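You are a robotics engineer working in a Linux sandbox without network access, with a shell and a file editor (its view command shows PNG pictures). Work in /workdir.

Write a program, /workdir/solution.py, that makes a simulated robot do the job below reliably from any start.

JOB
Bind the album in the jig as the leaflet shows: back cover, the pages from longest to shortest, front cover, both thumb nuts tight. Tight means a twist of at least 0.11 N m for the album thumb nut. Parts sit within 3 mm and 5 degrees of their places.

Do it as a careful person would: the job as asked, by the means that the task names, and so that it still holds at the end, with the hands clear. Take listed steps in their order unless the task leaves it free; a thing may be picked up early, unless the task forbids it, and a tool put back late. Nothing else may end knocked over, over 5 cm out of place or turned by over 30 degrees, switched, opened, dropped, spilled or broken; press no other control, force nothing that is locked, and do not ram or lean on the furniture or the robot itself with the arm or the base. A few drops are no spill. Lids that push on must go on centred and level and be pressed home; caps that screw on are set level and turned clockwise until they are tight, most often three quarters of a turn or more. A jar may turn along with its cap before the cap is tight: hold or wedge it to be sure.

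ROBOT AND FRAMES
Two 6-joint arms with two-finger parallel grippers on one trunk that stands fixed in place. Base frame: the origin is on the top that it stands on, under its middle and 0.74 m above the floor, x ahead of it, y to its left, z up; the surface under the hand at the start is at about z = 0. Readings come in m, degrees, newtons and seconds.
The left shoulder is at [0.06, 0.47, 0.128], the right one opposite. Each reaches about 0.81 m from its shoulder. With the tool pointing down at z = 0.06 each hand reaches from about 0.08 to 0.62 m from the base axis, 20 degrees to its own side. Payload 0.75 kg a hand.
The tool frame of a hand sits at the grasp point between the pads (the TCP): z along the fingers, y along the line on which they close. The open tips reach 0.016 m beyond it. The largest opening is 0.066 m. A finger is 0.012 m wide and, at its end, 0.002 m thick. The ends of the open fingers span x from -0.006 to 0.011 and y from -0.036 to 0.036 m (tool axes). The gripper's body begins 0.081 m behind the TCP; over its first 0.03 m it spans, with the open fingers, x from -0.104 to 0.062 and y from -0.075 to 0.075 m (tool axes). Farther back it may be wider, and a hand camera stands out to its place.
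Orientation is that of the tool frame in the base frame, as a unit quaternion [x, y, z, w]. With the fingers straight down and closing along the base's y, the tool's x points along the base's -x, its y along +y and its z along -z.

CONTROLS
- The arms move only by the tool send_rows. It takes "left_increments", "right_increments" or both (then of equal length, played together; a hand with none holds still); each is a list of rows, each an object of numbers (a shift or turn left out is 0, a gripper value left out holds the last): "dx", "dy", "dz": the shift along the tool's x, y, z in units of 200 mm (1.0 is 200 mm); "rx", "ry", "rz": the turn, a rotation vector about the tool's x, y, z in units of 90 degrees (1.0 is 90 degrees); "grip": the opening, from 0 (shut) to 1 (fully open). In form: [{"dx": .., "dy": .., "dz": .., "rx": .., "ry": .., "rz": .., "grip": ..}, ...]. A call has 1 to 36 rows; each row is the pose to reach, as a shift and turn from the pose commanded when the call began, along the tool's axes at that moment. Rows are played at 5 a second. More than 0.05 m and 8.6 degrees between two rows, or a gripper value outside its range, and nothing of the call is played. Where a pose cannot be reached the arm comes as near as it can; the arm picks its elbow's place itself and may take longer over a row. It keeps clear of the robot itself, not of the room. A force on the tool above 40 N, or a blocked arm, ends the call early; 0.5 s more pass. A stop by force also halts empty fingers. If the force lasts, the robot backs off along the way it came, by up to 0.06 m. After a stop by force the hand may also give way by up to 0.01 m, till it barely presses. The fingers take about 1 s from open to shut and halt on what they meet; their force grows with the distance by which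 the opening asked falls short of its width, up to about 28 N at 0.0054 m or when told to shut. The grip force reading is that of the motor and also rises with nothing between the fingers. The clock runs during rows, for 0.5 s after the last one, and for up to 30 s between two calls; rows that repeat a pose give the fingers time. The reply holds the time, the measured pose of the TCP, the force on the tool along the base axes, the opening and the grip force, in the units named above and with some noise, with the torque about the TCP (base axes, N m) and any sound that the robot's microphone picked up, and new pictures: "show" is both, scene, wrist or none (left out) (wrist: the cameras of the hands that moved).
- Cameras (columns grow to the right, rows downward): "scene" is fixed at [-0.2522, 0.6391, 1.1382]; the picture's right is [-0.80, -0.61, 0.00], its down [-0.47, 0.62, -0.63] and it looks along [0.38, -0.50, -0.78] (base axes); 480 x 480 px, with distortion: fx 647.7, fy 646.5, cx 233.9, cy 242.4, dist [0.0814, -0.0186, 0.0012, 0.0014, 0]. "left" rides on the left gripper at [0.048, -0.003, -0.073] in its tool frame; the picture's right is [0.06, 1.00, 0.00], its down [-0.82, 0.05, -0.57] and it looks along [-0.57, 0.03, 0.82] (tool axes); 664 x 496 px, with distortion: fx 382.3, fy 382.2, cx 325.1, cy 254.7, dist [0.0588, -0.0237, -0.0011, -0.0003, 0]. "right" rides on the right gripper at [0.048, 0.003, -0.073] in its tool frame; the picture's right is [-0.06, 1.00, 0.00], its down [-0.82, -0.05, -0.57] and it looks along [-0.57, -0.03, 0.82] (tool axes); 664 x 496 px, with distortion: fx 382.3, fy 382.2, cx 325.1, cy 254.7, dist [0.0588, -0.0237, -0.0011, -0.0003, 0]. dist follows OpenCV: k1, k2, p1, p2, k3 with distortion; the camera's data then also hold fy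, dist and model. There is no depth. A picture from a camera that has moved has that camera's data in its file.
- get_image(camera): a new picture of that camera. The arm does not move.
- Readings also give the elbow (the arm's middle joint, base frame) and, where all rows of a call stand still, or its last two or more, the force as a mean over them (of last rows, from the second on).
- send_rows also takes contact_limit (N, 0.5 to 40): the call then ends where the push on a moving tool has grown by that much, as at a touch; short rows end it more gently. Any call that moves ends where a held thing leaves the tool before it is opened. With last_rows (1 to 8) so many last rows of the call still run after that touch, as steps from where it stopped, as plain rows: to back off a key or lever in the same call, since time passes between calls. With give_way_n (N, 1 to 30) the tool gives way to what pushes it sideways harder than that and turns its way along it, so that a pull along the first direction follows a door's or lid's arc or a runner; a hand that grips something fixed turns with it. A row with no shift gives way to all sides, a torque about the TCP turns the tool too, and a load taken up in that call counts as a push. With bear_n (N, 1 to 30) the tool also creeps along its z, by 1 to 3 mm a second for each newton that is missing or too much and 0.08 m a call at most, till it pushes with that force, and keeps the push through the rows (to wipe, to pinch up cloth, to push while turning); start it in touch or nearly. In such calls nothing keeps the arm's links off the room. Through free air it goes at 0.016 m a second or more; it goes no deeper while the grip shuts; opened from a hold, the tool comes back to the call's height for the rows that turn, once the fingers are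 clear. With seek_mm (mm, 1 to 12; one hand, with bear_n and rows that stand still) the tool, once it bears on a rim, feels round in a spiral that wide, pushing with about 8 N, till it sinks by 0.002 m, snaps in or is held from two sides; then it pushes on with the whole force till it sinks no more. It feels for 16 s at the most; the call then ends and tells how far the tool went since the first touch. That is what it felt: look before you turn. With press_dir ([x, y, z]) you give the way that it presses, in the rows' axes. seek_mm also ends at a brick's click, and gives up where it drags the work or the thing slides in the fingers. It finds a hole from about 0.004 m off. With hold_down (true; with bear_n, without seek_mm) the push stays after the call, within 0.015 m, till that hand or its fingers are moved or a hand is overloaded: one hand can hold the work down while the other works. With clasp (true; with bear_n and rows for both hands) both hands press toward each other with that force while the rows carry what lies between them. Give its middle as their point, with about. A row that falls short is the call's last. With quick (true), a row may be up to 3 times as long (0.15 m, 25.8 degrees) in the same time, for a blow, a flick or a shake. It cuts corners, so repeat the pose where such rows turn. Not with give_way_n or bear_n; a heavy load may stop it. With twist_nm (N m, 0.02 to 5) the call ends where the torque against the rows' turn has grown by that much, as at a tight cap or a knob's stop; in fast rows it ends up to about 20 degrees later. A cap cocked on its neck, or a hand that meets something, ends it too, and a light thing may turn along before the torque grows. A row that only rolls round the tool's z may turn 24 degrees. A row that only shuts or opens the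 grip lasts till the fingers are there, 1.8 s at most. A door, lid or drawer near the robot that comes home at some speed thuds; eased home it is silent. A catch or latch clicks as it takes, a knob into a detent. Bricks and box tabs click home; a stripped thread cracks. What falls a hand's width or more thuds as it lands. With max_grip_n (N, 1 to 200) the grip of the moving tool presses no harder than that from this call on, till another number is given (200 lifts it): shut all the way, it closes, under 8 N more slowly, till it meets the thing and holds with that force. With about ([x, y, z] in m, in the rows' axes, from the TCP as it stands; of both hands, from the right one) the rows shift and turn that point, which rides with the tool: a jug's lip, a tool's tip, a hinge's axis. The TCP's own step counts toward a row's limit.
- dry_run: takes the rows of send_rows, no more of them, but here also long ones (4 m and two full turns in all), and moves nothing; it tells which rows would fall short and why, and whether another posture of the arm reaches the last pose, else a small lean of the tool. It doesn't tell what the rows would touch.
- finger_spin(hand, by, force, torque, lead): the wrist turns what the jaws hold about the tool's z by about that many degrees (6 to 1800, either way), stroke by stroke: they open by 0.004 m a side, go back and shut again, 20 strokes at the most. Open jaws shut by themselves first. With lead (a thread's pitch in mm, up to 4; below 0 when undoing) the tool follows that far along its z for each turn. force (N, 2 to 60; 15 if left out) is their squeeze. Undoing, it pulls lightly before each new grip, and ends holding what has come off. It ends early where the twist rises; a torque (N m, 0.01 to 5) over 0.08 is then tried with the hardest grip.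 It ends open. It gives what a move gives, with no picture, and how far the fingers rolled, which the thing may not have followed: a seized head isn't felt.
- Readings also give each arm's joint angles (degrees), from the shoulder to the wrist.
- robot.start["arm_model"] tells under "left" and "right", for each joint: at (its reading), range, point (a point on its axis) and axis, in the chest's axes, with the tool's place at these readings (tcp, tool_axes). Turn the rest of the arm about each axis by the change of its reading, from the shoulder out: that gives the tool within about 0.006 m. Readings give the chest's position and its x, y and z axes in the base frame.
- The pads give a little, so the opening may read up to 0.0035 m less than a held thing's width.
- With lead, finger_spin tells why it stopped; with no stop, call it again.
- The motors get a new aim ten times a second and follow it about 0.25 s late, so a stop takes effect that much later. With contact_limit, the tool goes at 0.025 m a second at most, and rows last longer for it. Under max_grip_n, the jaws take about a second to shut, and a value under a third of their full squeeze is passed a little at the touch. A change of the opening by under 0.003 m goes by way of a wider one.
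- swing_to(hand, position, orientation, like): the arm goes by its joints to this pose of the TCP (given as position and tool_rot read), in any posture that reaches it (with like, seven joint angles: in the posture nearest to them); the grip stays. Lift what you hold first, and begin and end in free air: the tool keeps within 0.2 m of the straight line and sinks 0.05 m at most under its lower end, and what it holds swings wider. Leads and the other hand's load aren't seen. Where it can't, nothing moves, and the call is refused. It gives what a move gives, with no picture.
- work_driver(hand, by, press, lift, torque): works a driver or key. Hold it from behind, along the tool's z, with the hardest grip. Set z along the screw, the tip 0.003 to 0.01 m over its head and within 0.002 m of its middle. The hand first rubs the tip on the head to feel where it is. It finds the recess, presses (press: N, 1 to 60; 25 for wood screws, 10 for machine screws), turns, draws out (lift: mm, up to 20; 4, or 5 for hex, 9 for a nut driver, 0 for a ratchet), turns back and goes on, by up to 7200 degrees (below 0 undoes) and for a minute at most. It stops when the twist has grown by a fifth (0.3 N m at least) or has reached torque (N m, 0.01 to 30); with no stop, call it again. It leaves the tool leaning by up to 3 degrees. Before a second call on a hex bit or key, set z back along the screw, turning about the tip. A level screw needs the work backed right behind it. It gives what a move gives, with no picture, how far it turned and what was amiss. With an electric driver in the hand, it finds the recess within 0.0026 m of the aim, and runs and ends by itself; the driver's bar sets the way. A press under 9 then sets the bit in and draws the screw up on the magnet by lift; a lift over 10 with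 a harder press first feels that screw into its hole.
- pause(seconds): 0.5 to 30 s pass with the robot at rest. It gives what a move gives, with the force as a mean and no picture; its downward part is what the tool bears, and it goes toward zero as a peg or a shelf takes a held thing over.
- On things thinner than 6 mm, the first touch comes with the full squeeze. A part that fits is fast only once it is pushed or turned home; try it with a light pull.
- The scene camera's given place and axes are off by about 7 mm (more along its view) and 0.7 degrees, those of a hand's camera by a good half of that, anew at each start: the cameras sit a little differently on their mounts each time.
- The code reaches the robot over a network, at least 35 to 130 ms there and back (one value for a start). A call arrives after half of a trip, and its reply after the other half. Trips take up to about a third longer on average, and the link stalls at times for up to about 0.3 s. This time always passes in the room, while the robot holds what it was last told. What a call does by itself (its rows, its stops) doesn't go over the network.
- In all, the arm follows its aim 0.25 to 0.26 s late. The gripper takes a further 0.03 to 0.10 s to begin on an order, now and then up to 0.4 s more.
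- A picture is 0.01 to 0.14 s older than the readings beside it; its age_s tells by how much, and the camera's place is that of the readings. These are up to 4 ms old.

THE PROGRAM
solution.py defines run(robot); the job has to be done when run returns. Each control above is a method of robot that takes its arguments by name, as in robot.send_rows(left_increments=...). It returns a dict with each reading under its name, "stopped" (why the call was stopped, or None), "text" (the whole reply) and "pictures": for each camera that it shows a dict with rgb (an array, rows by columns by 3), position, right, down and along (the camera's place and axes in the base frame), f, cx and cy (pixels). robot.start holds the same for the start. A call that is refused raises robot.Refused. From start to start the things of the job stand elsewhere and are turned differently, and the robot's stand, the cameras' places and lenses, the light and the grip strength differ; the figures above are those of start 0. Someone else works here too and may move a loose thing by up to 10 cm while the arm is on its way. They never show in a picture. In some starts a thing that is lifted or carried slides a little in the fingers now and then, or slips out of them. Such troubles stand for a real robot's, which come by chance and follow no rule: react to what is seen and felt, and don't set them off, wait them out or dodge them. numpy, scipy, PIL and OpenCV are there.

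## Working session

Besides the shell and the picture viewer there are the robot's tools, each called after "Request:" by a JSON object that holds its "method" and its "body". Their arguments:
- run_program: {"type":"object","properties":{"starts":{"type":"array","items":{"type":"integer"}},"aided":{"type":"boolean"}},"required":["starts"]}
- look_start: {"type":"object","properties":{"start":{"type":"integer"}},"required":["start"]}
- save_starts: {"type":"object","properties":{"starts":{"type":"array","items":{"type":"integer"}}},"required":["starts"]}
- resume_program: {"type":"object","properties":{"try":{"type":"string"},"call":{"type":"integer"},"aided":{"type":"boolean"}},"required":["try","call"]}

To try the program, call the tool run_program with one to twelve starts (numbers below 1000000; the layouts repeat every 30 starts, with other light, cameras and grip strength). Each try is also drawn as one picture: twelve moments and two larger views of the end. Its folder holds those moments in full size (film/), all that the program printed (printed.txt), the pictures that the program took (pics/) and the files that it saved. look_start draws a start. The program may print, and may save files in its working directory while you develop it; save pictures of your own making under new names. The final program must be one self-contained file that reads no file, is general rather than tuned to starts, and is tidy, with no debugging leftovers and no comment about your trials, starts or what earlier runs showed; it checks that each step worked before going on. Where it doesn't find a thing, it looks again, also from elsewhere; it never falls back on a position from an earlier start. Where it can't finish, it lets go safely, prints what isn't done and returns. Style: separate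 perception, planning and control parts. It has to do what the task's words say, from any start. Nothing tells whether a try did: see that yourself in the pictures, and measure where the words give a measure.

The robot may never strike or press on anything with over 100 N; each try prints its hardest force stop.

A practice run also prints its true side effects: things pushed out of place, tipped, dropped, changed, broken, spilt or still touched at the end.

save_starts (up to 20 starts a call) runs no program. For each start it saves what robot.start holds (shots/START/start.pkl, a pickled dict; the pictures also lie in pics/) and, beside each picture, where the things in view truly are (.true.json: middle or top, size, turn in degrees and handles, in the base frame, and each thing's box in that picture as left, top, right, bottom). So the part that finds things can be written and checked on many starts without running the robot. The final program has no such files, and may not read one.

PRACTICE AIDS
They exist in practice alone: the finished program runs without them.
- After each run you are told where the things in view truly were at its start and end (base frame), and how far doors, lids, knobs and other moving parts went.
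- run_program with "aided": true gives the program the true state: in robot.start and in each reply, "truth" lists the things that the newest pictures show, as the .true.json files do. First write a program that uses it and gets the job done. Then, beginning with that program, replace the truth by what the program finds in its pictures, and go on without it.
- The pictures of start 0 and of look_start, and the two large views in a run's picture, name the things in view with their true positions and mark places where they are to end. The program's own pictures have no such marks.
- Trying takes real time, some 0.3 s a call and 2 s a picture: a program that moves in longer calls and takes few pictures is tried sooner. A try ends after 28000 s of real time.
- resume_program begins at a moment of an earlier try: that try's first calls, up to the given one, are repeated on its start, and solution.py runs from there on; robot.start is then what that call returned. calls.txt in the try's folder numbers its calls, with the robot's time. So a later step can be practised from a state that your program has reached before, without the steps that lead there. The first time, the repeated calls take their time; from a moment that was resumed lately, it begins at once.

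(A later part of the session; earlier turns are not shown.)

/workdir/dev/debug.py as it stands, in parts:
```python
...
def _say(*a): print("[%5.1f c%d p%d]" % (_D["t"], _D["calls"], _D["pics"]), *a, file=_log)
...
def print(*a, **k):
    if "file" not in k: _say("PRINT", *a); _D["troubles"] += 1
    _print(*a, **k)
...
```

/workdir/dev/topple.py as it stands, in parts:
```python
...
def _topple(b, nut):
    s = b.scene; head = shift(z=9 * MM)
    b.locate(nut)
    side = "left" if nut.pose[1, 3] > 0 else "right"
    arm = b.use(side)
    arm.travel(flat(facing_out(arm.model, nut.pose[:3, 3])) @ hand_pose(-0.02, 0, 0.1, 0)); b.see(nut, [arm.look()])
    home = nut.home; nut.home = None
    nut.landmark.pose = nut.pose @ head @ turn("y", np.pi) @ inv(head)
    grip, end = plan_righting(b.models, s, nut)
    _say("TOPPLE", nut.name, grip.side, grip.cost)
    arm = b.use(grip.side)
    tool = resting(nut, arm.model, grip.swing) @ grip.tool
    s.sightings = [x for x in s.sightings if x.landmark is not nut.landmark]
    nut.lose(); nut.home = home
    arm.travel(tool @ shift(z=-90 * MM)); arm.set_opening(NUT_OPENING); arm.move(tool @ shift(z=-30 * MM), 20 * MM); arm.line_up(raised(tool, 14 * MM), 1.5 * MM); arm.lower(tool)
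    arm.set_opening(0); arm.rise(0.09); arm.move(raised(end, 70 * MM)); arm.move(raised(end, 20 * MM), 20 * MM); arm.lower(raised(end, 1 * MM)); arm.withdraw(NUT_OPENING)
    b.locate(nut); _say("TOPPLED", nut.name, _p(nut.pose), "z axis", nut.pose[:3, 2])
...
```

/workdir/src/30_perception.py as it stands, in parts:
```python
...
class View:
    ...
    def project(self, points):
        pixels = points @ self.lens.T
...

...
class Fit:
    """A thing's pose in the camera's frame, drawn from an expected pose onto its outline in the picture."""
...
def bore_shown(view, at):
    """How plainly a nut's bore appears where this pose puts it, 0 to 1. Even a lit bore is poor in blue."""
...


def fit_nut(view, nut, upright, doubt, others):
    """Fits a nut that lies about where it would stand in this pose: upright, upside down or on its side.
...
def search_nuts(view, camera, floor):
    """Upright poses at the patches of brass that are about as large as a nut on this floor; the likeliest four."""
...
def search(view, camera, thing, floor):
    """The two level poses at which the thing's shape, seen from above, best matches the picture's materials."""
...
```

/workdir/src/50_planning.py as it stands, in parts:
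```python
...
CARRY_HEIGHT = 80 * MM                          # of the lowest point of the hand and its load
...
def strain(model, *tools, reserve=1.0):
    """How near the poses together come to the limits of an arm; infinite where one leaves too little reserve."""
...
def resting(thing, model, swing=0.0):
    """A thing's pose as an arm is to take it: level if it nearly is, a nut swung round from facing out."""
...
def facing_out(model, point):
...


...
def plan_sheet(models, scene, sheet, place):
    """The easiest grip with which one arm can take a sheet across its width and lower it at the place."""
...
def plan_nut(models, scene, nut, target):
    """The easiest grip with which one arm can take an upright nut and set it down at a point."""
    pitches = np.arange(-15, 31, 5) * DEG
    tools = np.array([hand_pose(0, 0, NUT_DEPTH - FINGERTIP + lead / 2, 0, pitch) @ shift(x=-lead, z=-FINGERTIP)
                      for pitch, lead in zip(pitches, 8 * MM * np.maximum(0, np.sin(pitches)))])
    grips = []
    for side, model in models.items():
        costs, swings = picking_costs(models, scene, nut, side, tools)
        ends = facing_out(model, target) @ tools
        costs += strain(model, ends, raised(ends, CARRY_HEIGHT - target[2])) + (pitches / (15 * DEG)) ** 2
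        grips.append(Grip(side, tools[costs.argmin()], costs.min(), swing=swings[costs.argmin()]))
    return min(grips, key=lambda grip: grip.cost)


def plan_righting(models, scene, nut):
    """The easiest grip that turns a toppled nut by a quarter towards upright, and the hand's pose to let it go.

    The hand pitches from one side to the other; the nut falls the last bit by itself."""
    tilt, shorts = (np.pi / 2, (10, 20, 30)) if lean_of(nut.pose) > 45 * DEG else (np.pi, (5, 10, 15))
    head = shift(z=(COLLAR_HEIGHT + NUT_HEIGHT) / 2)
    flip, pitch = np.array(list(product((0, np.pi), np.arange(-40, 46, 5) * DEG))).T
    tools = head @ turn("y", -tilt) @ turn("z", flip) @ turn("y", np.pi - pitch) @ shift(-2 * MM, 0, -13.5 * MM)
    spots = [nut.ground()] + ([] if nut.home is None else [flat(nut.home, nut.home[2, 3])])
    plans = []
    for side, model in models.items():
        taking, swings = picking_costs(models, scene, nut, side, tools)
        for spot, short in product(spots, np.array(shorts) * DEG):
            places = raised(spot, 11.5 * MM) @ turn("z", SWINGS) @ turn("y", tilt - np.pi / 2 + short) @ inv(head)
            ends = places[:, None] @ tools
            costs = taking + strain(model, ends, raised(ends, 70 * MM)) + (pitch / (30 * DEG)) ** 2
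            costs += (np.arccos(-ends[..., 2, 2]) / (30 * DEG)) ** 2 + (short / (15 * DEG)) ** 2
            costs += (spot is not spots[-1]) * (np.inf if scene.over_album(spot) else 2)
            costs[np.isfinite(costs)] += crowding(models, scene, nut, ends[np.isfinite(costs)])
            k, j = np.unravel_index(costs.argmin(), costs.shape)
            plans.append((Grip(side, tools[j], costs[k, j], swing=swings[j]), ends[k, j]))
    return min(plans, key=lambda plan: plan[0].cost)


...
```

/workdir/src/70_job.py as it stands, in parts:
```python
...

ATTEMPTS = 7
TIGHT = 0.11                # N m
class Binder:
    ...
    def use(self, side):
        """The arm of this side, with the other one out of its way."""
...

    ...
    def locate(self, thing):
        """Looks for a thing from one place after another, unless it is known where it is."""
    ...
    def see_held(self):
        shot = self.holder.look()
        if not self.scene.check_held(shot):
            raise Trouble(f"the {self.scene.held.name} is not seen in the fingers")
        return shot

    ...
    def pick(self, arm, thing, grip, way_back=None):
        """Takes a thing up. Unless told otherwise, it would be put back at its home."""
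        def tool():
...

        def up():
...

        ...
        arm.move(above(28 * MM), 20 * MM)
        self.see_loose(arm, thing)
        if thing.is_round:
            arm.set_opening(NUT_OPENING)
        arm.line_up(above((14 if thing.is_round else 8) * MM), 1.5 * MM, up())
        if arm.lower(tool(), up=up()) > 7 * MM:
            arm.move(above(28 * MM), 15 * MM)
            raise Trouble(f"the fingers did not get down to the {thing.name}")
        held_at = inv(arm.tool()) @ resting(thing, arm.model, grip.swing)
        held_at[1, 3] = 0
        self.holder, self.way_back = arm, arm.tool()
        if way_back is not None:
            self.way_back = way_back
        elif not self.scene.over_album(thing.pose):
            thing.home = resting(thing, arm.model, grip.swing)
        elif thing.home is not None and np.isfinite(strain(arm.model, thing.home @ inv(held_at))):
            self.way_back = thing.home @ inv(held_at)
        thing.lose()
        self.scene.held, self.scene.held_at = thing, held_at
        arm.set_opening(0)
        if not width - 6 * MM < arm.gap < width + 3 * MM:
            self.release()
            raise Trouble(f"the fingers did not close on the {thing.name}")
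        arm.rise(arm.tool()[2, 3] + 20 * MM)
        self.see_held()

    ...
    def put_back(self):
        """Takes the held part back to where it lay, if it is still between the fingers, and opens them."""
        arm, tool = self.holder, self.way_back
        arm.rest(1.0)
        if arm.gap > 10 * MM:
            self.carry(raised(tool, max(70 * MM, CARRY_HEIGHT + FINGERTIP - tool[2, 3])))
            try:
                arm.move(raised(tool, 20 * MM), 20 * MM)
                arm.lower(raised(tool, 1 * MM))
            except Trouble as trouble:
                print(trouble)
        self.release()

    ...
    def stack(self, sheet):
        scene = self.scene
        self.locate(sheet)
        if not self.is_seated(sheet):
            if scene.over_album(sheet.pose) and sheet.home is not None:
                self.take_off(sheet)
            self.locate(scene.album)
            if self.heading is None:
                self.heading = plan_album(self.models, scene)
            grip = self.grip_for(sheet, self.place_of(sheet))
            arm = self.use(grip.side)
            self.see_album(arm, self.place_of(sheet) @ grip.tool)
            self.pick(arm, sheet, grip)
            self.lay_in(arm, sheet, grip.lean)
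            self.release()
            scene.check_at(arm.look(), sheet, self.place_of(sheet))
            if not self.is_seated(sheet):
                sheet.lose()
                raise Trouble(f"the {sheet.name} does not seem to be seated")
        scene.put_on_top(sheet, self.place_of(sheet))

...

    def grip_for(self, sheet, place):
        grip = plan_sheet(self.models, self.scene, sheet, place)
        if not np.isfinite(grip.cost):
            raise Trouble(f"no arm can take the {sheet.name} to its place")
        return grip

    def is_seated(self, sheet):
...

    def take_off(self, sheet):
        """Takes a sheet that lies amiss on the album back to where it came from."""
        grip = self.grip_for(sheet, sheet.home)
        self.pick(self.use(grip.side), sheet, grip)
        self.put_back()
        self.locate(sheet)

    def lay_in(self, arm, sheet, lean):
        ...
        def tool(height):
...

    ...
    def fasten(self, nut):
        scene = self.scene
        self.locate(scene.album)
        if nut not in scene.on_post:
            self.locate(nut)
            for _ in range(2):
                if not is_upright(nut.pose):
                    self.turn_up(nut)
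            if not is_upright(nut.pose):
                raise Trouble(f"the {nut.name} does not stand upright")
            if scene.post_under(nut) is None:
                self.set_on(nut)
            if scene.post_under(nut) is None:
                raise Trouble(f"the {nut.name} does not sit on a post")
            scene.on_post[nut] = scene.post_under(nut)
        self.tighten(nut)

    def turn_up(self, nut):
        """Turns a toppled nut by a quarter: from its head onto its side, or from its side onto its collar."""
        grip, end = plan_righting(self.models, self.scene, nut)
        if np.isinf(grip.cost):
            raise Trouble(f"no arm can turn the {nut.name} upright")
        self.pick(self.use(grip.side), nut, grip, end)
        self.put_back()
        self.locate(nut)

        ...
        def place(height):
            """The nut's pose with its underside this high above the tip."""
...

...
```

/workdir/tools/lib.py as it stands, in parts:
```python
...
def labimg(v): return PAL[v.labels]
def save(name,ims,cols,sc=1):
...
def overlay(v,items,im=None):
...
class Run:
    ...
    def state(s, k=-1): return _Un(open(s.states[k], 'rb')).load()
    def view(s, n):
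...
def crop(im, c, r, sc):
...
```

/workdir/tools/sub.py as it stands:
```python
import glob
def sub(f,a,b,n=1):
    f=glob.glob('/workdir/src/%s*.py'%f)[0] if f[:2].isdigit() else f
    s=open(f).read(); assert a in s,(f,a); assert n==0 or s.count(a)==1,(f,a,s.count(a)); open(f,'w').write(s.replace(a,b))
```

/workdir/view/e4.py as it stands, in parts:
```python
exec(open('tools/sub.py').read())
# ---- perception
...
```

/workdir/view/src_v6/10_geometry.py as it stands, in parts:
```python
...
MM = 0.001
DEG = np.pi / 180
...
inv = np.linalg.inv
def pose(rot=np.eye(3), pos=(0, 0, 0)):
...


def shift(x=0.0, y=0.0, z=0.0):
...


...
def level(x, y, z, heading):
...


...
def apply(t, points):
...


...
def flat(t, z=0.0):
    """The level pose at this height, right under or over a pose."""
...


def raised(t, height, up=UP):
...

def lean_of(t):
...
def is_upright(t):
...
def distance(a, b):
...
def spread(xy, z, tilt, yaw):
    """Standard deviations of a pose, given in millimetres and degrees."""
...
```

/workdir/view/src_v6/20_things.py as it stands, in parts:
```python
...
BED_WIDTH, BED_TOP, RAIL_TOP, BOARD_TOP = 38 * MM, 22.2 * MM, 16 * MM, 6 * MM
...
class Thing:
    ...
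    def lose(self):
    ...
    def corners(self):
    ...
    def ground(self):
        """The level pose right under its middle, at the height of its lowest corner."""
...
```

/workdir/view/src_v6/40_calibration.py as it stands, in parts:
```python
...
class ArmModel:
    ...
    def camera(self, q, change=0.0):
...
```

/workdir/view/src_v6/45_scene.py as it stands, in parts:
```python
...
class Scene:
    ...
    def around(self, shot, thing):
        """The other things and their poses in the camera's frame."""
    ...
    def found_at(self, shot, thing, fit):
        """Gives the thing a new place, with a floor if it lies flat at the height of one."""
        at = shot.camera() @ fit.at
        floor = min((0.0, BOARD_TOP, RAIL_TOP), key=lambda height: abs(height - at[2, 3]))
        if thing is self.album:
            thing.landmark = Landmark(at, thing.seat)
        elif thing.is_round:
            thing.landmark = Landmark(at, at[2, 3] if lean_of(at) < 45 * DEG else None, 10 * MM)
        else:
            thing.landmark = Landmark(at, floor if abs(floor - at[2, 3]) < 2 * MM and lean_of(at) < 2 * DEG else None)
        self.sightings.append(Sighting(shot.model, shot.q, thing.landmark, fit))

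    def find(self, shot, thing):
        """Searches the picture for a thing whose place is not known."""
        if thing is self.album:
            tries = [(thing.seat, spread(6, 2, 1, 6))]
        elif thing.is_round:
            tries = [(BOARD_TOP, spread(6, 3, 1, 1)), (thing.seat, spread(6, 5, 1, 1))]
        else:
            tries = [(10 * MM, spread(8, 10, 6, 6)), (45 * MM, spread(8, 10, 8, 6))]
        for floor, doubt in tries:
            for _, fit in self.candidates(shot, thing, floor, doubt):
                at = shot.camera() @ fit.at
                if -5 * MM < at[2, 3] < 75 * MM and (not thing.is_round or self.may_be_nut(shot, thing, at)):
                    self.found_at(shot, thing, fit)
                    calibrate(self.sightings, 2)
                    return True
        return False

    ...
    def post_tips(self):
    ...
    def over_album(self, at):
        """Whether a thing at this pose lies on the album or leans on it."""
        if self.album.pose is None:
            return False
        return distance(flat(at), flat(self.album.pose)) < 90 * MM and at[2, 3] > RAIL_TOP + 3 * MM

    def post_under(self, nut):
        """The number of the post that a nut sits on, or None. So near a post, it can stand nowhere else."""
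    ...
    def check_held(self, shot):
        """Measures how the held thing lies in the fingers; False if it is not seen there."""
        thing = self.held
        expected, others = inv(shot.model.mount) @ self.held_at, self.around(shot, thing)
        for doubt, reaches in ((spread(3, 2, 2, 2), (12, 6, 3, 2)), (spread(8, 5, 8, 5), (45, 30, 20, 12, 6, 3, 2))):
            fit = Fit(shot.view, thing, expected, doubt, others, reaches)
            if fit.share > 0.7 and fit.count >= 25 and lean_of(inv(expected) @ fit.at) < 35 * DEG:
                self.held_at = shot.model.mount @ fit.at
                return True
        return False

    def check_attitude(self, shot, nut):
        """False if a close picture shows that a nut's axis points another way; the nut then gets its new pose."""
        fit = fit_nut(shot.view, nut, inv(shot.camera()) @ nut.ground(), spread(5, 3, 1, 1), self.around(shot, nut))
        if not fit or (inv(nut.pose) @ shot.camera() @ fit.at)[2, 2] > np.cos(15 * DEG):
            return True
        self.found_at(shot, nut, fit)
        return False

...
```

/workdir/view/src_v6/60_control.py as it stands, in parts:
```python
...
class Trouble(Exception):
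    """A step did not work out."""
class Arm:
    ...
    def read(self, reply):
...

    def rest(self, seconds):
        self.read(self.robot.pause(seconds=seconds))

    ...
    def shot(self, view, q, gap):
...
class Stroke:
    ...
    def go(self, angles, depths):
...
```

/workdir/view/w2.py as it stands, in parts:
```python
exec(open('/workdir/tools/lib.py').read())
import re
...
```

View /workdir/view/m1.png

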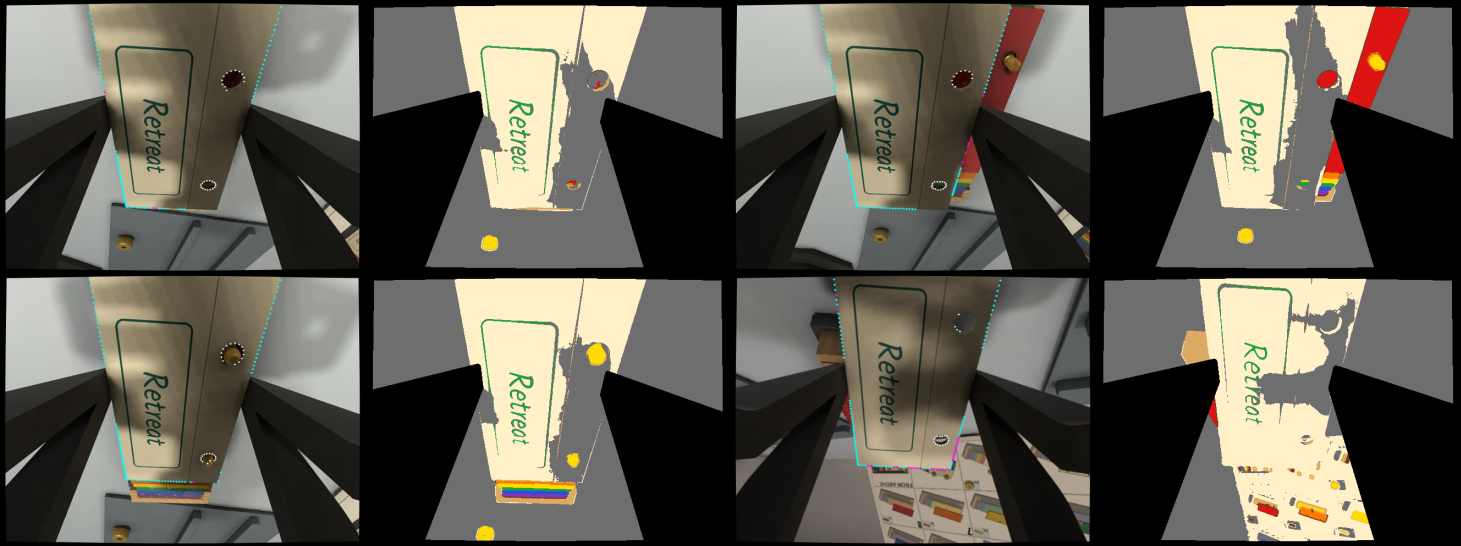

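```bash
cd /workdir; python3 - <<'E'
exec(open('tools/sub.py').read())
sub('45','''        for doubt, reaches in ((spread(3, 2, 2, 2), (12, 6, 3, 2)), (spread(8, 5, 8, 5), (45, 30, 20, 12, 6, 3, 2))):
            fit = Fit(shot.view, thing, expected, doubt, others, reaches)
            if fit.share > 0.7 and fit.count >= 25 and lean_of(inv(expected) @ fit.at) < 35 * DEG:
                self.held_at = shot.model.mount @ fit.at
                return True
        return False
''','''        fit = Fit(shot.view, thing, expected, spread(3, 2, 2, 2), others)
        if fit.share < 0.85:
            slid = Fit(shot.view, thing, expected, spread(8, 5, 8, 5), others, (45, 30, 20, 12, 6, 3, 2))
            fit = slid if slid.share > fit.share + 0.05 else fit
        if fit.share < 0.62 or fit.count < 25 or lean_of(inv(expected) @ fit.at) > 35 * DEG:
            return False
        self.held_at = shot.model.mount @ fit.at
        return True
''')
sub('70','''        if not self.scene.check_held(shot):
''','''        if not self.holder.holds() or not self.scene.check_held(shot):
''')
sub('70','''        if arm.gap > 10 * MM:
''','''        if arm.holds():
''')
sub('60','''    def rest(self, seconds):
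''','''    def holds(self):
        """Whether something keeps the shut fingers apart."""
        return self.gap > 10 * MM

    def rest(self, seconds):
''')
sub('50','''            costs += (spot is not spots[-1]) * (np.inf if scene.over_album(spot) else 2)
''','''            costs += np.inf if scene.over_album(spot) else 2 * (spot is not spots[-1])
''')
E
awk '/DROP first thumb nut/,0' runs/040_start5/log.txt | grep -E "find|PRINT|PICK|DROP" | grep -v False | cut -c1-150 | head -12; echo; awk '/DROP first thumb nut/,0' runs/040_start8/log.txt | grep -E "find|PRINT|PICK|DROP|noticed|check_at" | grep -v "find.*False" | cut -c1-190 | head -40
```

```text
[750.2 c501 p94] DROP first thumb nut 0.54 [ 259.72 -118.32   86.08   59.69    0.46]
[752.8 c503 p94] PRINT dropped on purpose
[866.4 c567 p113] PRINT the first thumb nut is not found
[882.9 c574 p115]   find first thumb nut pic 115 [ 268.14 -121.     35.72 -179.13   87.8 ]
[882.9 c574 p115] PRINT no arm can turn the first thumb nut upright
[882.9 c574 p115] PRINT no arm can turn the first thumb nut upright
[882.9 c574 p115] PRINT no arm can turn the first thumb nut upright
[882.9 c574 p115] PRINT no arm can turn the first thumb nut upright
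[882.9 c574 p115] PRINT no arm can turn the first thumb nut upright
[890.2 c575 p115] PRINT not done: first thumb nut, second thumb nut

[899.4 c604 p110] DROP first thumb nut 0.83 [352.94 -57.77  87.12  54.28   1.55]
[901.9 c606 p110] PRINT dropped on purpose
[932.3 c623 p114]   find first thumb nut pic 114 [ 351.02 -117.59   40.68  -90.45   86.68]
[937.8 c624 p114] PICK first thumb nut right [ 351.02 -117.59   40.68  -90.45   86.68] grip [ 11.39   0.   -16.52   0.   -65.     0.  ] cost 5.9 lean 0
[944.6 c627 p115] PRINT the first thumb nut lies another way than it seemed
[944.6 c627 p115] PICK first thumb nut right [ 351.58 -114.97   43.21 -179.98    0.21] grip [   6.5    0.     3.    -0.  -160.    -0. ] cost 8.0 lean 0
[948.2 c630 p116]   noticed [('front cover', array([341.04,   2.97,  44.7 , -90.69,   0.02]))] misfits [1.49 2.09]
[952.0 c633 p117] PRINT the first thumb nut lies another way than it seemed
[959.0 c637 p118]   noticed [('front cover', array([341.23,   3.07,  44.69, -90.72,   0.  ]))] misfits [0.48]
[959.0 c637 p118] PICK first thumb nut right [ 351.28 -114.4    30.43    0.01    0.  ] grip [ -0.   0. -21.   0.   0.   0.] cost 0.1 lean 0
[962.5 c640 p119]   noticed [('front cover', array([341.  ,   3.14,  44.68, -90.67,   0.  ]))] misfits [1.62 1.56]
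[966.3 c643 p120]   noticed [('front cover', array([341.01,   3.56,  44.68, -90.77,   0.03]))] misfits [6.81 2.98]
[983.4 c658 p122]   noticed [('front cover', array([341.03,   3.31,  44.68, -90.74,   0.02]))] misfits [1.06]
[1003.0 c678 p125]   check_at False
[1003.0 c678 p125] PRINT the first thumb nut does not sit on a post
[1010.4 c684 p127]   find first thumb nut pic 127 [344.84 -32.47  59.74 175.82  87.56]
[1017.6 c685 p127] PICK first thumb nut left [344.84 -32.47  59.74 175.82  87.56] grip [  11.63   -0.    -16.15   76.07   -0.   -163.14] cost 5.2 lean 0
[1025.8 c688 p128]   noticed [('front cover', array([341.22,   3.02,  44.71, -90.78,   0.03]))] misfits [3.16]
[1025.8 c688 p128] PRINT the first thumb nut is not seen where it was
[1043.5 c695 p130]   find first thumb nut pic 130 [344.67 -23.77  60.02 165.32  84.93]
[1043.5 c695 p130] PICK first thumb nut right [344.67 -23.77  60.02 165.32  84.93] grip [ 10.69   0.   -17.48   0.   -60.     0.  ] cost 5.1 lean 0
[1050.3 c698 p131] PRINT the first thumb nut lies another way than it seemed
[1058.6 c701 p132]   noticed [('front cover', array([341.31,   2.67,  44.68, -90.68,   0.  ]))] misfits [0.92]
[1058.6 c701 p132] PICK first thumb nut right [353.06 -27.67  52.59  -3.05   0.  ] grip [  0.77   0.   -21.35   0.    -5.     0.  ] cost 0.1 lean 0
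[1061.5 c704 p133] PRINT the first thumb nut lies another way than it seemed
[1066.7 c705 p133] PRINT not done: first thumb nut, second thumb nut
```

```bash
cd /workdir; cat > view/w3.py <<'E'
exec(open('/workdir/tools/lib.py').read())
ims=[]
for tag,ns,P in (('040_start5',(95,96,97,98,115),(0.264,-0.120,0.034)),('040_start8',(111,114,115,116,117),(0.351,-0.115,0.037)),('040_start8',(120,121,122,123,124),None),('040_start8',(125,127,128,130,133),(0.344,-0.025,0.06))):
    r=Run(tag); b=r.state()
    for n in ns:
        s=r.shot(n,b); c=s.view.project(apply(inv(s.camera()),P)) if P else (332,260)
        im=crop(s.view.rgb.astype(np.uint8),np.clip(c,0,(663,495)),100,1.5); cv2.putText(im,'%s/%d'%(tag[9:],n),(2,12),0,0.5,(255,255,0)); ims.append(im)
save('view/m1.png',ims,5)
E
python3 view/w3.py
```

```text
(no output)
```

View /workdir/view/m1.png

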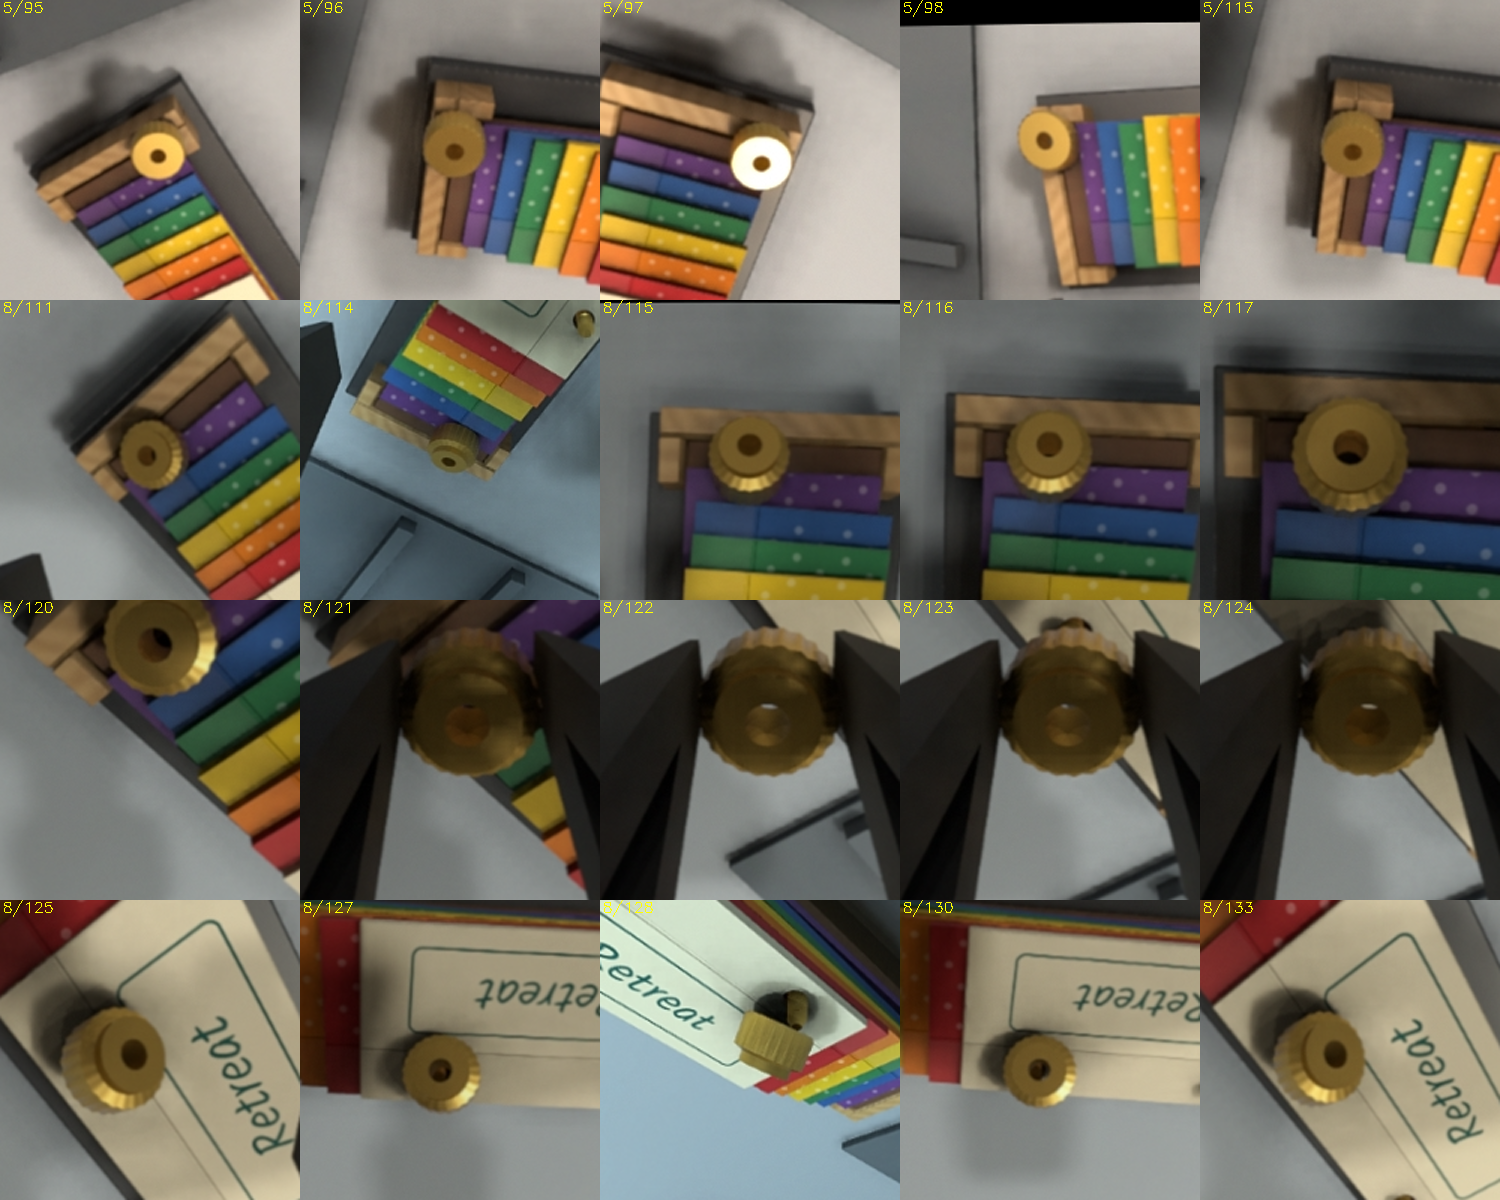

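```bash
cd /workdir; python3 - <<'E'
exec(open('tools/sub.py').read())
sub('45','''        return distance(flat(at), flat(self.album.pose)) < 90 * MM and at[2, 3] > RAIL_TOP + 3 * MM
''','''        return distance(flat(at), flat(self.album.ground())) < 105 * MM and at[2, 3] > RAIL_TOP + 3 * MM
''')
sub('45','''            tries = [(BOARD_TOP, spread(6, 3, 1, 1)), (thing.seat, spread(6, 5, 1, 1))]
''','''            tries = [(BOARD_TOP, spread(6, 3, 1, 1)), (thing.seat, spread(6, 5, 10, 1)), (30 * MM, spread(6, 5, 10, 1))]
''')
sub('45','''at[2, 3] if lean_of(at) < 45 * DEG else None, 10 * MM)''','''at[2, 3] if lean_of(at) < 10 * DEG else None, 10 * MM)''')
sub('45','''        fit = fit_nut(shot.view, nut, inv(shot.camera()) @ nut.ground(), spread(5, 3, 1, 1), self.around(shot, nut))
''','''        doubt = spread(5, 5, 10, 1) if self.over_album(nut.pose) else spread(5, 3, 1, 1)
        fit = fit_nut(shot.view, nut, inv(shot.camera()) @ nut.ground(), doubt, self.around(shot, nut))
''')
E
cat > view/w4.py <<'E'
exec(open('/workdir/tools/lib.py').read())
for tag,ns in (('040_start5',(95,96,97,98,115)),('040_start8',(111,112,113,114,115,116,117,119,120,125,126,127,128,129,130,131,132,133))):
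    r=Run(tag)
    for n in ns:
        b=r.state(); s=r.shot(n,b); nut=b.scene.nuts[0]; nut.lose(); t=time.time()
        ok=b.scene.find(s,nut); t=time.time()-t
        print(tag,n,ok and (nut.pose[:3,3]/MM,nut.pose[:3,2],b.scene.check_attitude(s,nut)),'%.1fs'%t)
E
python3 view/w4.py
```

```text
040_start5 95 False 1.3s
040_start5 96 False 1.4s
040_start5 97 False 0.2s
040_start5 98 (array([ 259.99, -125.43,   24.99]), array([0.04, 0.34, 0.94]), False) 1.4s
040_start5 115 False 1.7s
040_start8 111 (array([ 346.54, -112.21,   41.91]), array([ 0.01, -0.35,  0.94]), True) 1.3s
040_start8 112 False 1.2s
040_start8 113 (array([ 351.3 , -115.88,   42.81]), array([-0.04,  0.26, -0.97]), True) 1.2s
040_start8 114 (array([ 352.71, -118.86,   37.49]), array([-0.,  0., -1.]), True) 1.6s
040_start8 115 (array([ 351.72, -107.51,   37.39]), array([ 0.01, -0.32,  0.95]), True) 0.7s
040_start8 116 (array([ 351.39, -109.95,   35.75]), array([ 0.  , -0.3 ,  0.95]), False) 1.4s
040_start8 117 (array([ 351.64, -110.33,   34.12]), array([-0.01, -0.33,  0.94]), False) 0.9s
040_start8 119 (array([ 348.6 , -113.35,   36.8 ]), array([ 0.01, -0.3 ,  0.95]), True) 0.8s
040_start8 120 False 1.7s
040_start8 125 (array([342.45, -27.79,  58.79]), array([ 0.99,  0.1 , -0.06]), True) 1.7s
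040_start8 126 False 0.7s
040_start8 127 (array([350.08, -28.04,  58.34]), array([-0.39, -0.02,  0.92]), True) 0.9s
040_start8 128 False 1.2s
040_start8 129 False 0.6s
040_start8 130 (array([349.34, -27.27,  59.64]), array([-0.44, -0.13,  0.89]), True) 0.9s
040_start8 131 (array([356.36, -29.34,  63.3 ]), array([ 0., -0.,  1.]), True) 0.9s
040_start8 132 False 0.9s
040_start8 133 (array([345.46, -30.9 ,  55.57]), array([ 0.82,  0.58, -0.05]), True) 0.8s
```

```bash
cd /workdir; cat > view/w5.py <<'E'
exec(open('/workdir/tools/lib.py').read())
ims=[]
for tag,ns,P in (('040_start5',(95,96,97,98),(0.264,-0.120,0.034)),('040_start8',(116,120),(0.351,-0.115,0.037))):
    r=Run(tag)
    for n in ns:
        b=r.state(); s=r.shot(n,b); nut=b.scene.nuts[0]; nut.lose(); v=s.view; cam=s.camera()
        c=v.project(apply(inv(cam),P)); oth=b.scene.around(s,nut)
        pl=search_nuts(v,cam,0.03); print(tag,n,[(round(a,2),p[:2,3]/MM) for a,p in pl])
        f=Fit(v,nut,inv(cam)@level(P[0],P[1],0.028,0),spread(6,5,10,1),oth,(20,12,6,3,2)); print('   upright fit %.2f %d bore %.2f'%(f.share,f.count,bore_shown(v,f.at)),(cam@f.at)[:3,3]/MM,(cam@f.at)[:3,2])
        ims+=[crop(overlay(v,[(nut,f.at,oth)]),c,60,2.5),crop(labimg(v),c,60,2.5)]
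save('view/m1.png',ims,4)
E
python3 view/w5.py
```

```text
040_start5 95 [(np.float64(0.62), array([ 260.24, -121.16]))]
   upright fit 0.96 96 bore 1.00 [ 260.1  -120.43   29.29] [-0.   -0.03  1.  ]
040_start5 96 [(np.float64(0.59), array([ 258.44, -119.96]))]
   upright fit 0.87 83 bore 1.00 [ 259.46 -119.83   28.57] [0.01 0.   1.  ]
040_start5 97 [(np.float64(0.58), array([222.63, 126.8 ]))]
   upright fit 0.43 31 bore 0.00 [ 263.29 -126.     23.97] [-0.1   0.13  0.99]
040_start5 98 [(np.float64(0.65), array([ 260.45, -119.21]))]
   upright fit 0.76 75 bore 1.00 [ 260.23 -120.07   25.15] [ 0.03 -0.    1.  ]
040_start8 116 [(np.float64(0.71), array([ 351.59, -114.78]))]
   upright fit 0.70 57 bore 1.00 [ 351.37 -115.27   32.22] [0.01 0.05 1.  ]
040_start8 120 [(np.float64(0.65), array([ 351.01, -115.33]))]
   upright fit 0.88 81 bore 1.00 [ 349.32 -112.59   33.41] [-0.01 -0.33  0.94]
```

View /workdir/view/m1.png

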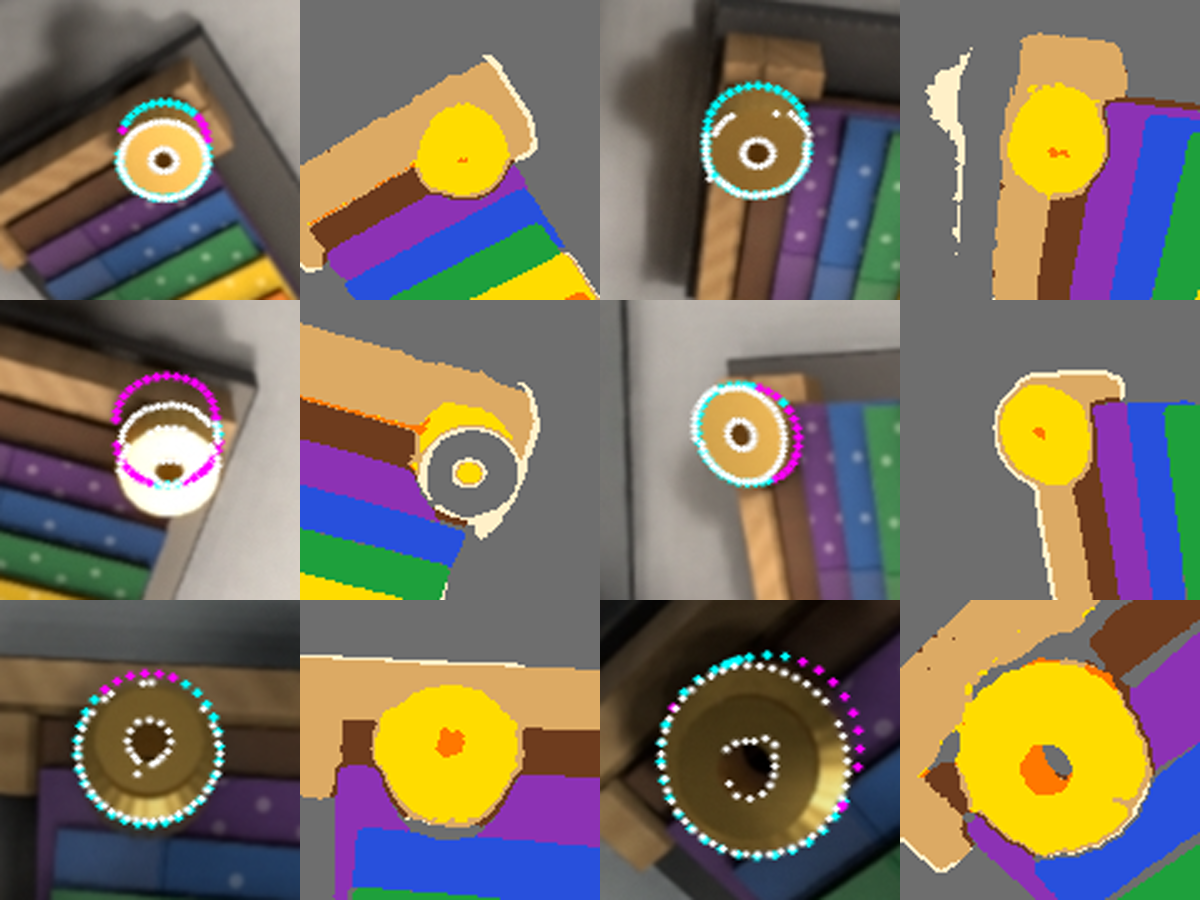

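```bash
cd /workdir; python3 - <<'E'
exec(open('tools/sub.py').read())
sub('45','''        return distance(flat(at), flat(self.album.ground())) < 105 * MM and at[2, 3] > RAIL_TOP + 3 * MM
''','''        point, corners = (inv(self.album.pose) @ at)[:2, 3], self.album.corners()[:, :2]
        outside = np.maximum(corners.min(0) - point, point - corners.max(0)).max()
        return outside < 30 * MM and at[2, 3] > RAIL_TOP + 3 * MM
''')
sub('70','''ATTEMPTS = 7''','''ATTEMPTS = 10''')
sub('70','''    def take_off(self, sheet):
        """Takes a sheet that lies amiss on the album back to where it came from."""
        grip = self.grip_for(sheet, sheet.home)
        self.pick(self.use(grip.side), sheet, grip)
        self.put_back()
        self.locate(sheet)
''','''    def take_off(self, part):
        """Takes a part that lies amiss on the album back to where it came from."""
        if self.scene.over_album(part.pose) and part.home is not None:
            grip = self.grip_for(part, part.home)
            end = (facing_out(self.models[grip.side], part.home[:3, 3]) if part.is_round else part.home) @ grip.tool
            self.pick(self.use(grip.side), part, grip, end)
            self.put_back()
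            self.locate(part)
''')
sub('70','''            if scene.over_album(sheet.pose) and sheet.home is not None:
                self.take_off(sheet)
''','''            self.take_off(sheet)
''')
sub('70','''    def grip_for(self, sheet, place):
        grip = plan_sheet(self.models, self.scene, sheet, place)
        if not np.isfinite(grip.cost):
            raise Trouble(f"no arm can take the {sheet.name} to its place")
        return grip
''','''    def grip_for(self, part, place):
        grip = (plan_nut if part.is_round else plan_sheet)(self.models, self.scene, part, place)
        if not np.isfinite(grip.cost):
            raise Trouble(f"no arm can take the {part.name} to its place")
        return grip
''')
E
python3 view/w4.py | head -5; grep -n "plan_nut\|way_back\|\.home" src/*.py
```

```text
040_start5 95 (array([ 259.64, -121.45,   30.78]), array([ 0., -0.,  1.]), True) 1.0s
040_start5 96 (array([ 259.07, -119.92,   29.39]), array([0., 0., 1.]), True) 1.0s
040_start5 97 False 0.3s
040_start5 98 (array([ 259.99, -125.43,   24.99]), array([0.04, 0.34, 0.94]), False) 2.1s
040_start5 115 (array([ 258.97, -120.35,   29.41]), array([ 0., -0.,  1.]), True) 1.5s
src/20_things.py:59:        self.landmark, self.last_pose, self.home = None, None, None
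src/50_planning.py:135:def plan_nut(models, scene, nut, target):
src/50_planning.py:157:    spots = [nut.ground()] + ([] if nut.home is None else [flat(nut.home, nut.home[2, 3])])
src/50_planning.py:178:    return min(free, key=lambda k: sum(min(plan_nut(models, scene, one, tips[post]).cost, 100)
src/70_job.py:17:        self.holder, self.way_back = None, None
src/70_job.py:96:    def pick(self, arm, thing, grip, way_back=None):
src/70_job.py:122:        self.holder, self.way_back = arm, arm.tool()
src/70_job.py:123:        if way_back is not None:
src/70_job.py:124:            self.way_back = way_back
src/70_job.py:126:            thing.home = resting(thing, arm.model, grip.swing)
src/70_job.py:127:        elif thing.home is not None and np.isfinite(strain(arm.model, thing.home @ inv(held_at))):
src/70_job.py:128:            self.way_back = thing.home @ inv(held_at)
src/70_job.py:152:        arm, tool = self.holder, self.way_back
src/70_job.py:197:        grip = (plan_nut if part.is_round else plan_sheet)(self.models, self.scene, part, place)
src/70_job.py:211:        if self.scene.over_album(part.pose) and part.home is not None:
src/70_job.py:212:            grip = self.grip_for(part, part.home)
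src/70_job.py:213:            end = (facing_out(self.models[grip.side], part.home[:3, 3]) if part.is_round else part.home) @ grip.tool
src/70_job.py:284:        grip = plan_nut(self.models, scene, nut, scene.post_tips()[post])
```

```bash
cd /workdir; python3 - <<'E'
exec(open('tools/sub.py').read())
sub('70','''    def pick(self, arm, thing, grip, way_back=None):
        """Takes a thing up. Unless told otherwise, it would be put back at its home."""
''','''    def pick(self, arm, thing, grip, spot=None):
        """Takes a thing up. It would be put back as it lay, unless another spot is given for that."""
''')
sub('70','''        held_at = inv(arm.tool()) @ resting(thing, arm.model, grip.swing)
        held_at[1, 3] = 0
        self.holder, self.way_back = arm, arm.tool()
        if way_back is not None:
            self.way_back = way_back
        elif not self.scene.over_album(thing.pose):
            thing.home = resting(thing, arm.model, grip.swing)
        elif thing.home is not None and np.isfinite(strain(arm.model, thing.home @ inv(held_at))):
            self.way_back = thing.home @ inv(held_at)
''','''        lying = resting(thing, arm.model, grip.swing)
        held_at = inv(arm.tool()) @ lying
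        held_at[1, 3] = 0
        self.holder, self.way_back = arm, (lying if spot is None else spot) @ inv(held_at)
        if spot is None and not self.scene.over_album(lying):
            thing.home = lying
''')
sub('70','''            end = (facing_out(self.models[grip.side], part.home[:3, 3]) if part.is_round else part.home) @ grip.tool
            self.pick(self.use(grip.side), part, grip, end)
''','''            arm = self.use(grip.side)
            self.pick(arm, part, grip, facing_out(arm.model, part.home[:3, 3]) if part.is_round else part.home)
''')
sub('70','''            self.locate(nut)
            for _ in range(2):
''','''            self.locate(nut)
            if is_upright(nut.pose) and scene.post_under(nut) is None:
                self.take_off(nut)
            for _ in range(2):
''')
sub('70','''        grip, end = plan_righting(self.models, self.scene, nut)
''','''        grip, spot = plan_righting(self.models, self.scene, nut)
''')
sub('70','''nut, grip, end)''','''nut, grip, spot)''')
sub('70','''        grip = plan_nut(self.models, scene, nut, scene.post_tips()[post])
        if not np.isfinite(grip.cost):
            raise Trouble(f"no arm reaches both the {nut.name} and its post")
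''','''        grip = self.grip_for(nut, shift(*scene.post_tips()[post]))
''')
sub('50','''def plan_nut(models, scene, nut, target):
    """The easiest grip with which one arm can take an upright nut and set it down at a point."""
''','''def plan_nut(models, scene, nut, place):
    """The easiest grip with which one arm can take an upright nut and set it down at the place, turned any way."""
''')
sub('50','''        ends = facing_out(model, target) @ tools
        costs += strain(model, ends, raised(ends, CARRY_HEIGHT - target[2])) + (pitches / (15 * DEG)) ** 2
''','''        ends = facing_out(model, place[:3, 3]) @ tools
        costs += strain(model, ends, raised(ends, CARRY_HEIGHT - place[2, 3])) + (pitches / (15 * DEG)) ** 2
''')
sub('50','''plan_nut(models, scene, one, tips[post])''','''plan_nut(models, scene, one, shift(*tips[post]))''')
sub('50','''towards upright, and the hand's pose to let it go.''','''towards upright, and its pose when it is let go.''')
sub('50','''swing=swings[j]), ends[k, j]))''','''swing=swings[j]), places[k]))''')
sub('dev/topple.py','''    _say("TOPPLE"''','''    end = end @ grip.tool; _say("TOPPLE"''')
E
cat > view/w6.py <<'E'
exec(open('/workdir/tools/lib.py').read())
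r=Run('040_start16'); b=r.state()
ims=[]
import re
L=open(r.R+'/log.txt').read(); i=L.index('DROP orange')
for l in L[i:].split('\n')[:40]:
    if re.search('find|PICK|PRINT|move',l): print(l[:170])
n=int(re.findall(r'p(\d+)\] DROP orange',L)[0])
save('view/m1.png',[r.view(k).rgb.astype(np.uint8) for k in range(n+1,n+5)],2,0.8)
E
python3 view/w6.py
```

```text
[476.7 c280 p54] PRINT dropped on purpose
[481.6 c283 p54]   move r to [255.24 -23.21 115.   -86.54   1.  ] err [-0.54 -0.08  3.01 -0.04 -0.07  0.1 ] F [0.9, 0.1, -4.5]
[483.6 c284 p54]   move r to [ 231.02  -77.75  170.   -113.55    0.  ] err [-0.15 -0.87 -0.01  0.17 -0.09 -0.28] F [3.9, 8.1, 0.5]
[484.7 c286 p55]   find orange page pic 55 [249.93 -22.57  24.24 -89.87  55.71]
[484.7 c286 p55] PICK orange page right [249.93 -22.57  24.24 -89.87  55.71] grip [  -0.    -0.   -12.5   -0.    -0.  -180. ] cost 0.0 lean 0
[490.9 c287 p55]   move r to [136.96 -22.64 106.72 -89.87  55.71] err [14.52 -6.92  6.81 -4.56  4.47  1.87] F [0.4, -0.5, 3.5]
[494.9 c290 p56]   move r to [197.2  -23.04  65.15 -90.07  55.6 ] err [-7.02 -4.54 -1.93 -2.77  1.16  0.28] F [-1.5, 2.0, 2.6]
[497.9 c293 p57]   move r to [198.56 -23.73  63.11 -90.14  55.92] err [-5.81 -4.8  -4.27 -2.45  1.27  0.17] F [-0.7, 1.3, 2.9]
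[499.0 c294 p57]   move r to [201.45 -23.74  61.15 -90.14  55.92] err [-6.14 -5.82 -7.17 -2.29  1.51 -0.08] F [-0.9, -2.7, 1.7]
[500.0 c295 p57]   move r to [205.69 -23.77  58.28 -90.14  55.92] err [-4.88 -4.92 -7.97 -2.56  1.41  0.21] F [-0.7, 1.7, 1.8]
[501.0 c296 p57]   move r to [211.04 -23.79  54.66 -90.14  55.92] err [-5.93 -6.04 -6.88 -2.33  1.81  0.07] F [0.1, -2.5, 2.1]
[502.0 c297 p57]   move r to [215.59 -23.82  51.59 -90.14  55.92] err [-5.13 -5.99 -6.64 -2.16  1.85  0.11] F [-0.2, -1.5, 2.5]
[503.1 c298 p57]   move r to [218.08 -23.83  49.9  -90.14  55.92] err [-4.47 -4.4  -6.4  -2.43  1.38  0.42] F [-0.1, 1.4, 1.5]
[504.1 c299 p57]   move r to [220.99 -23.85  47.93 -90.14  55.92] err [-4.64 -6.16 -6.65 -2.37  1.81  0.36] F [-0.3, -4.5, 1.9]
```

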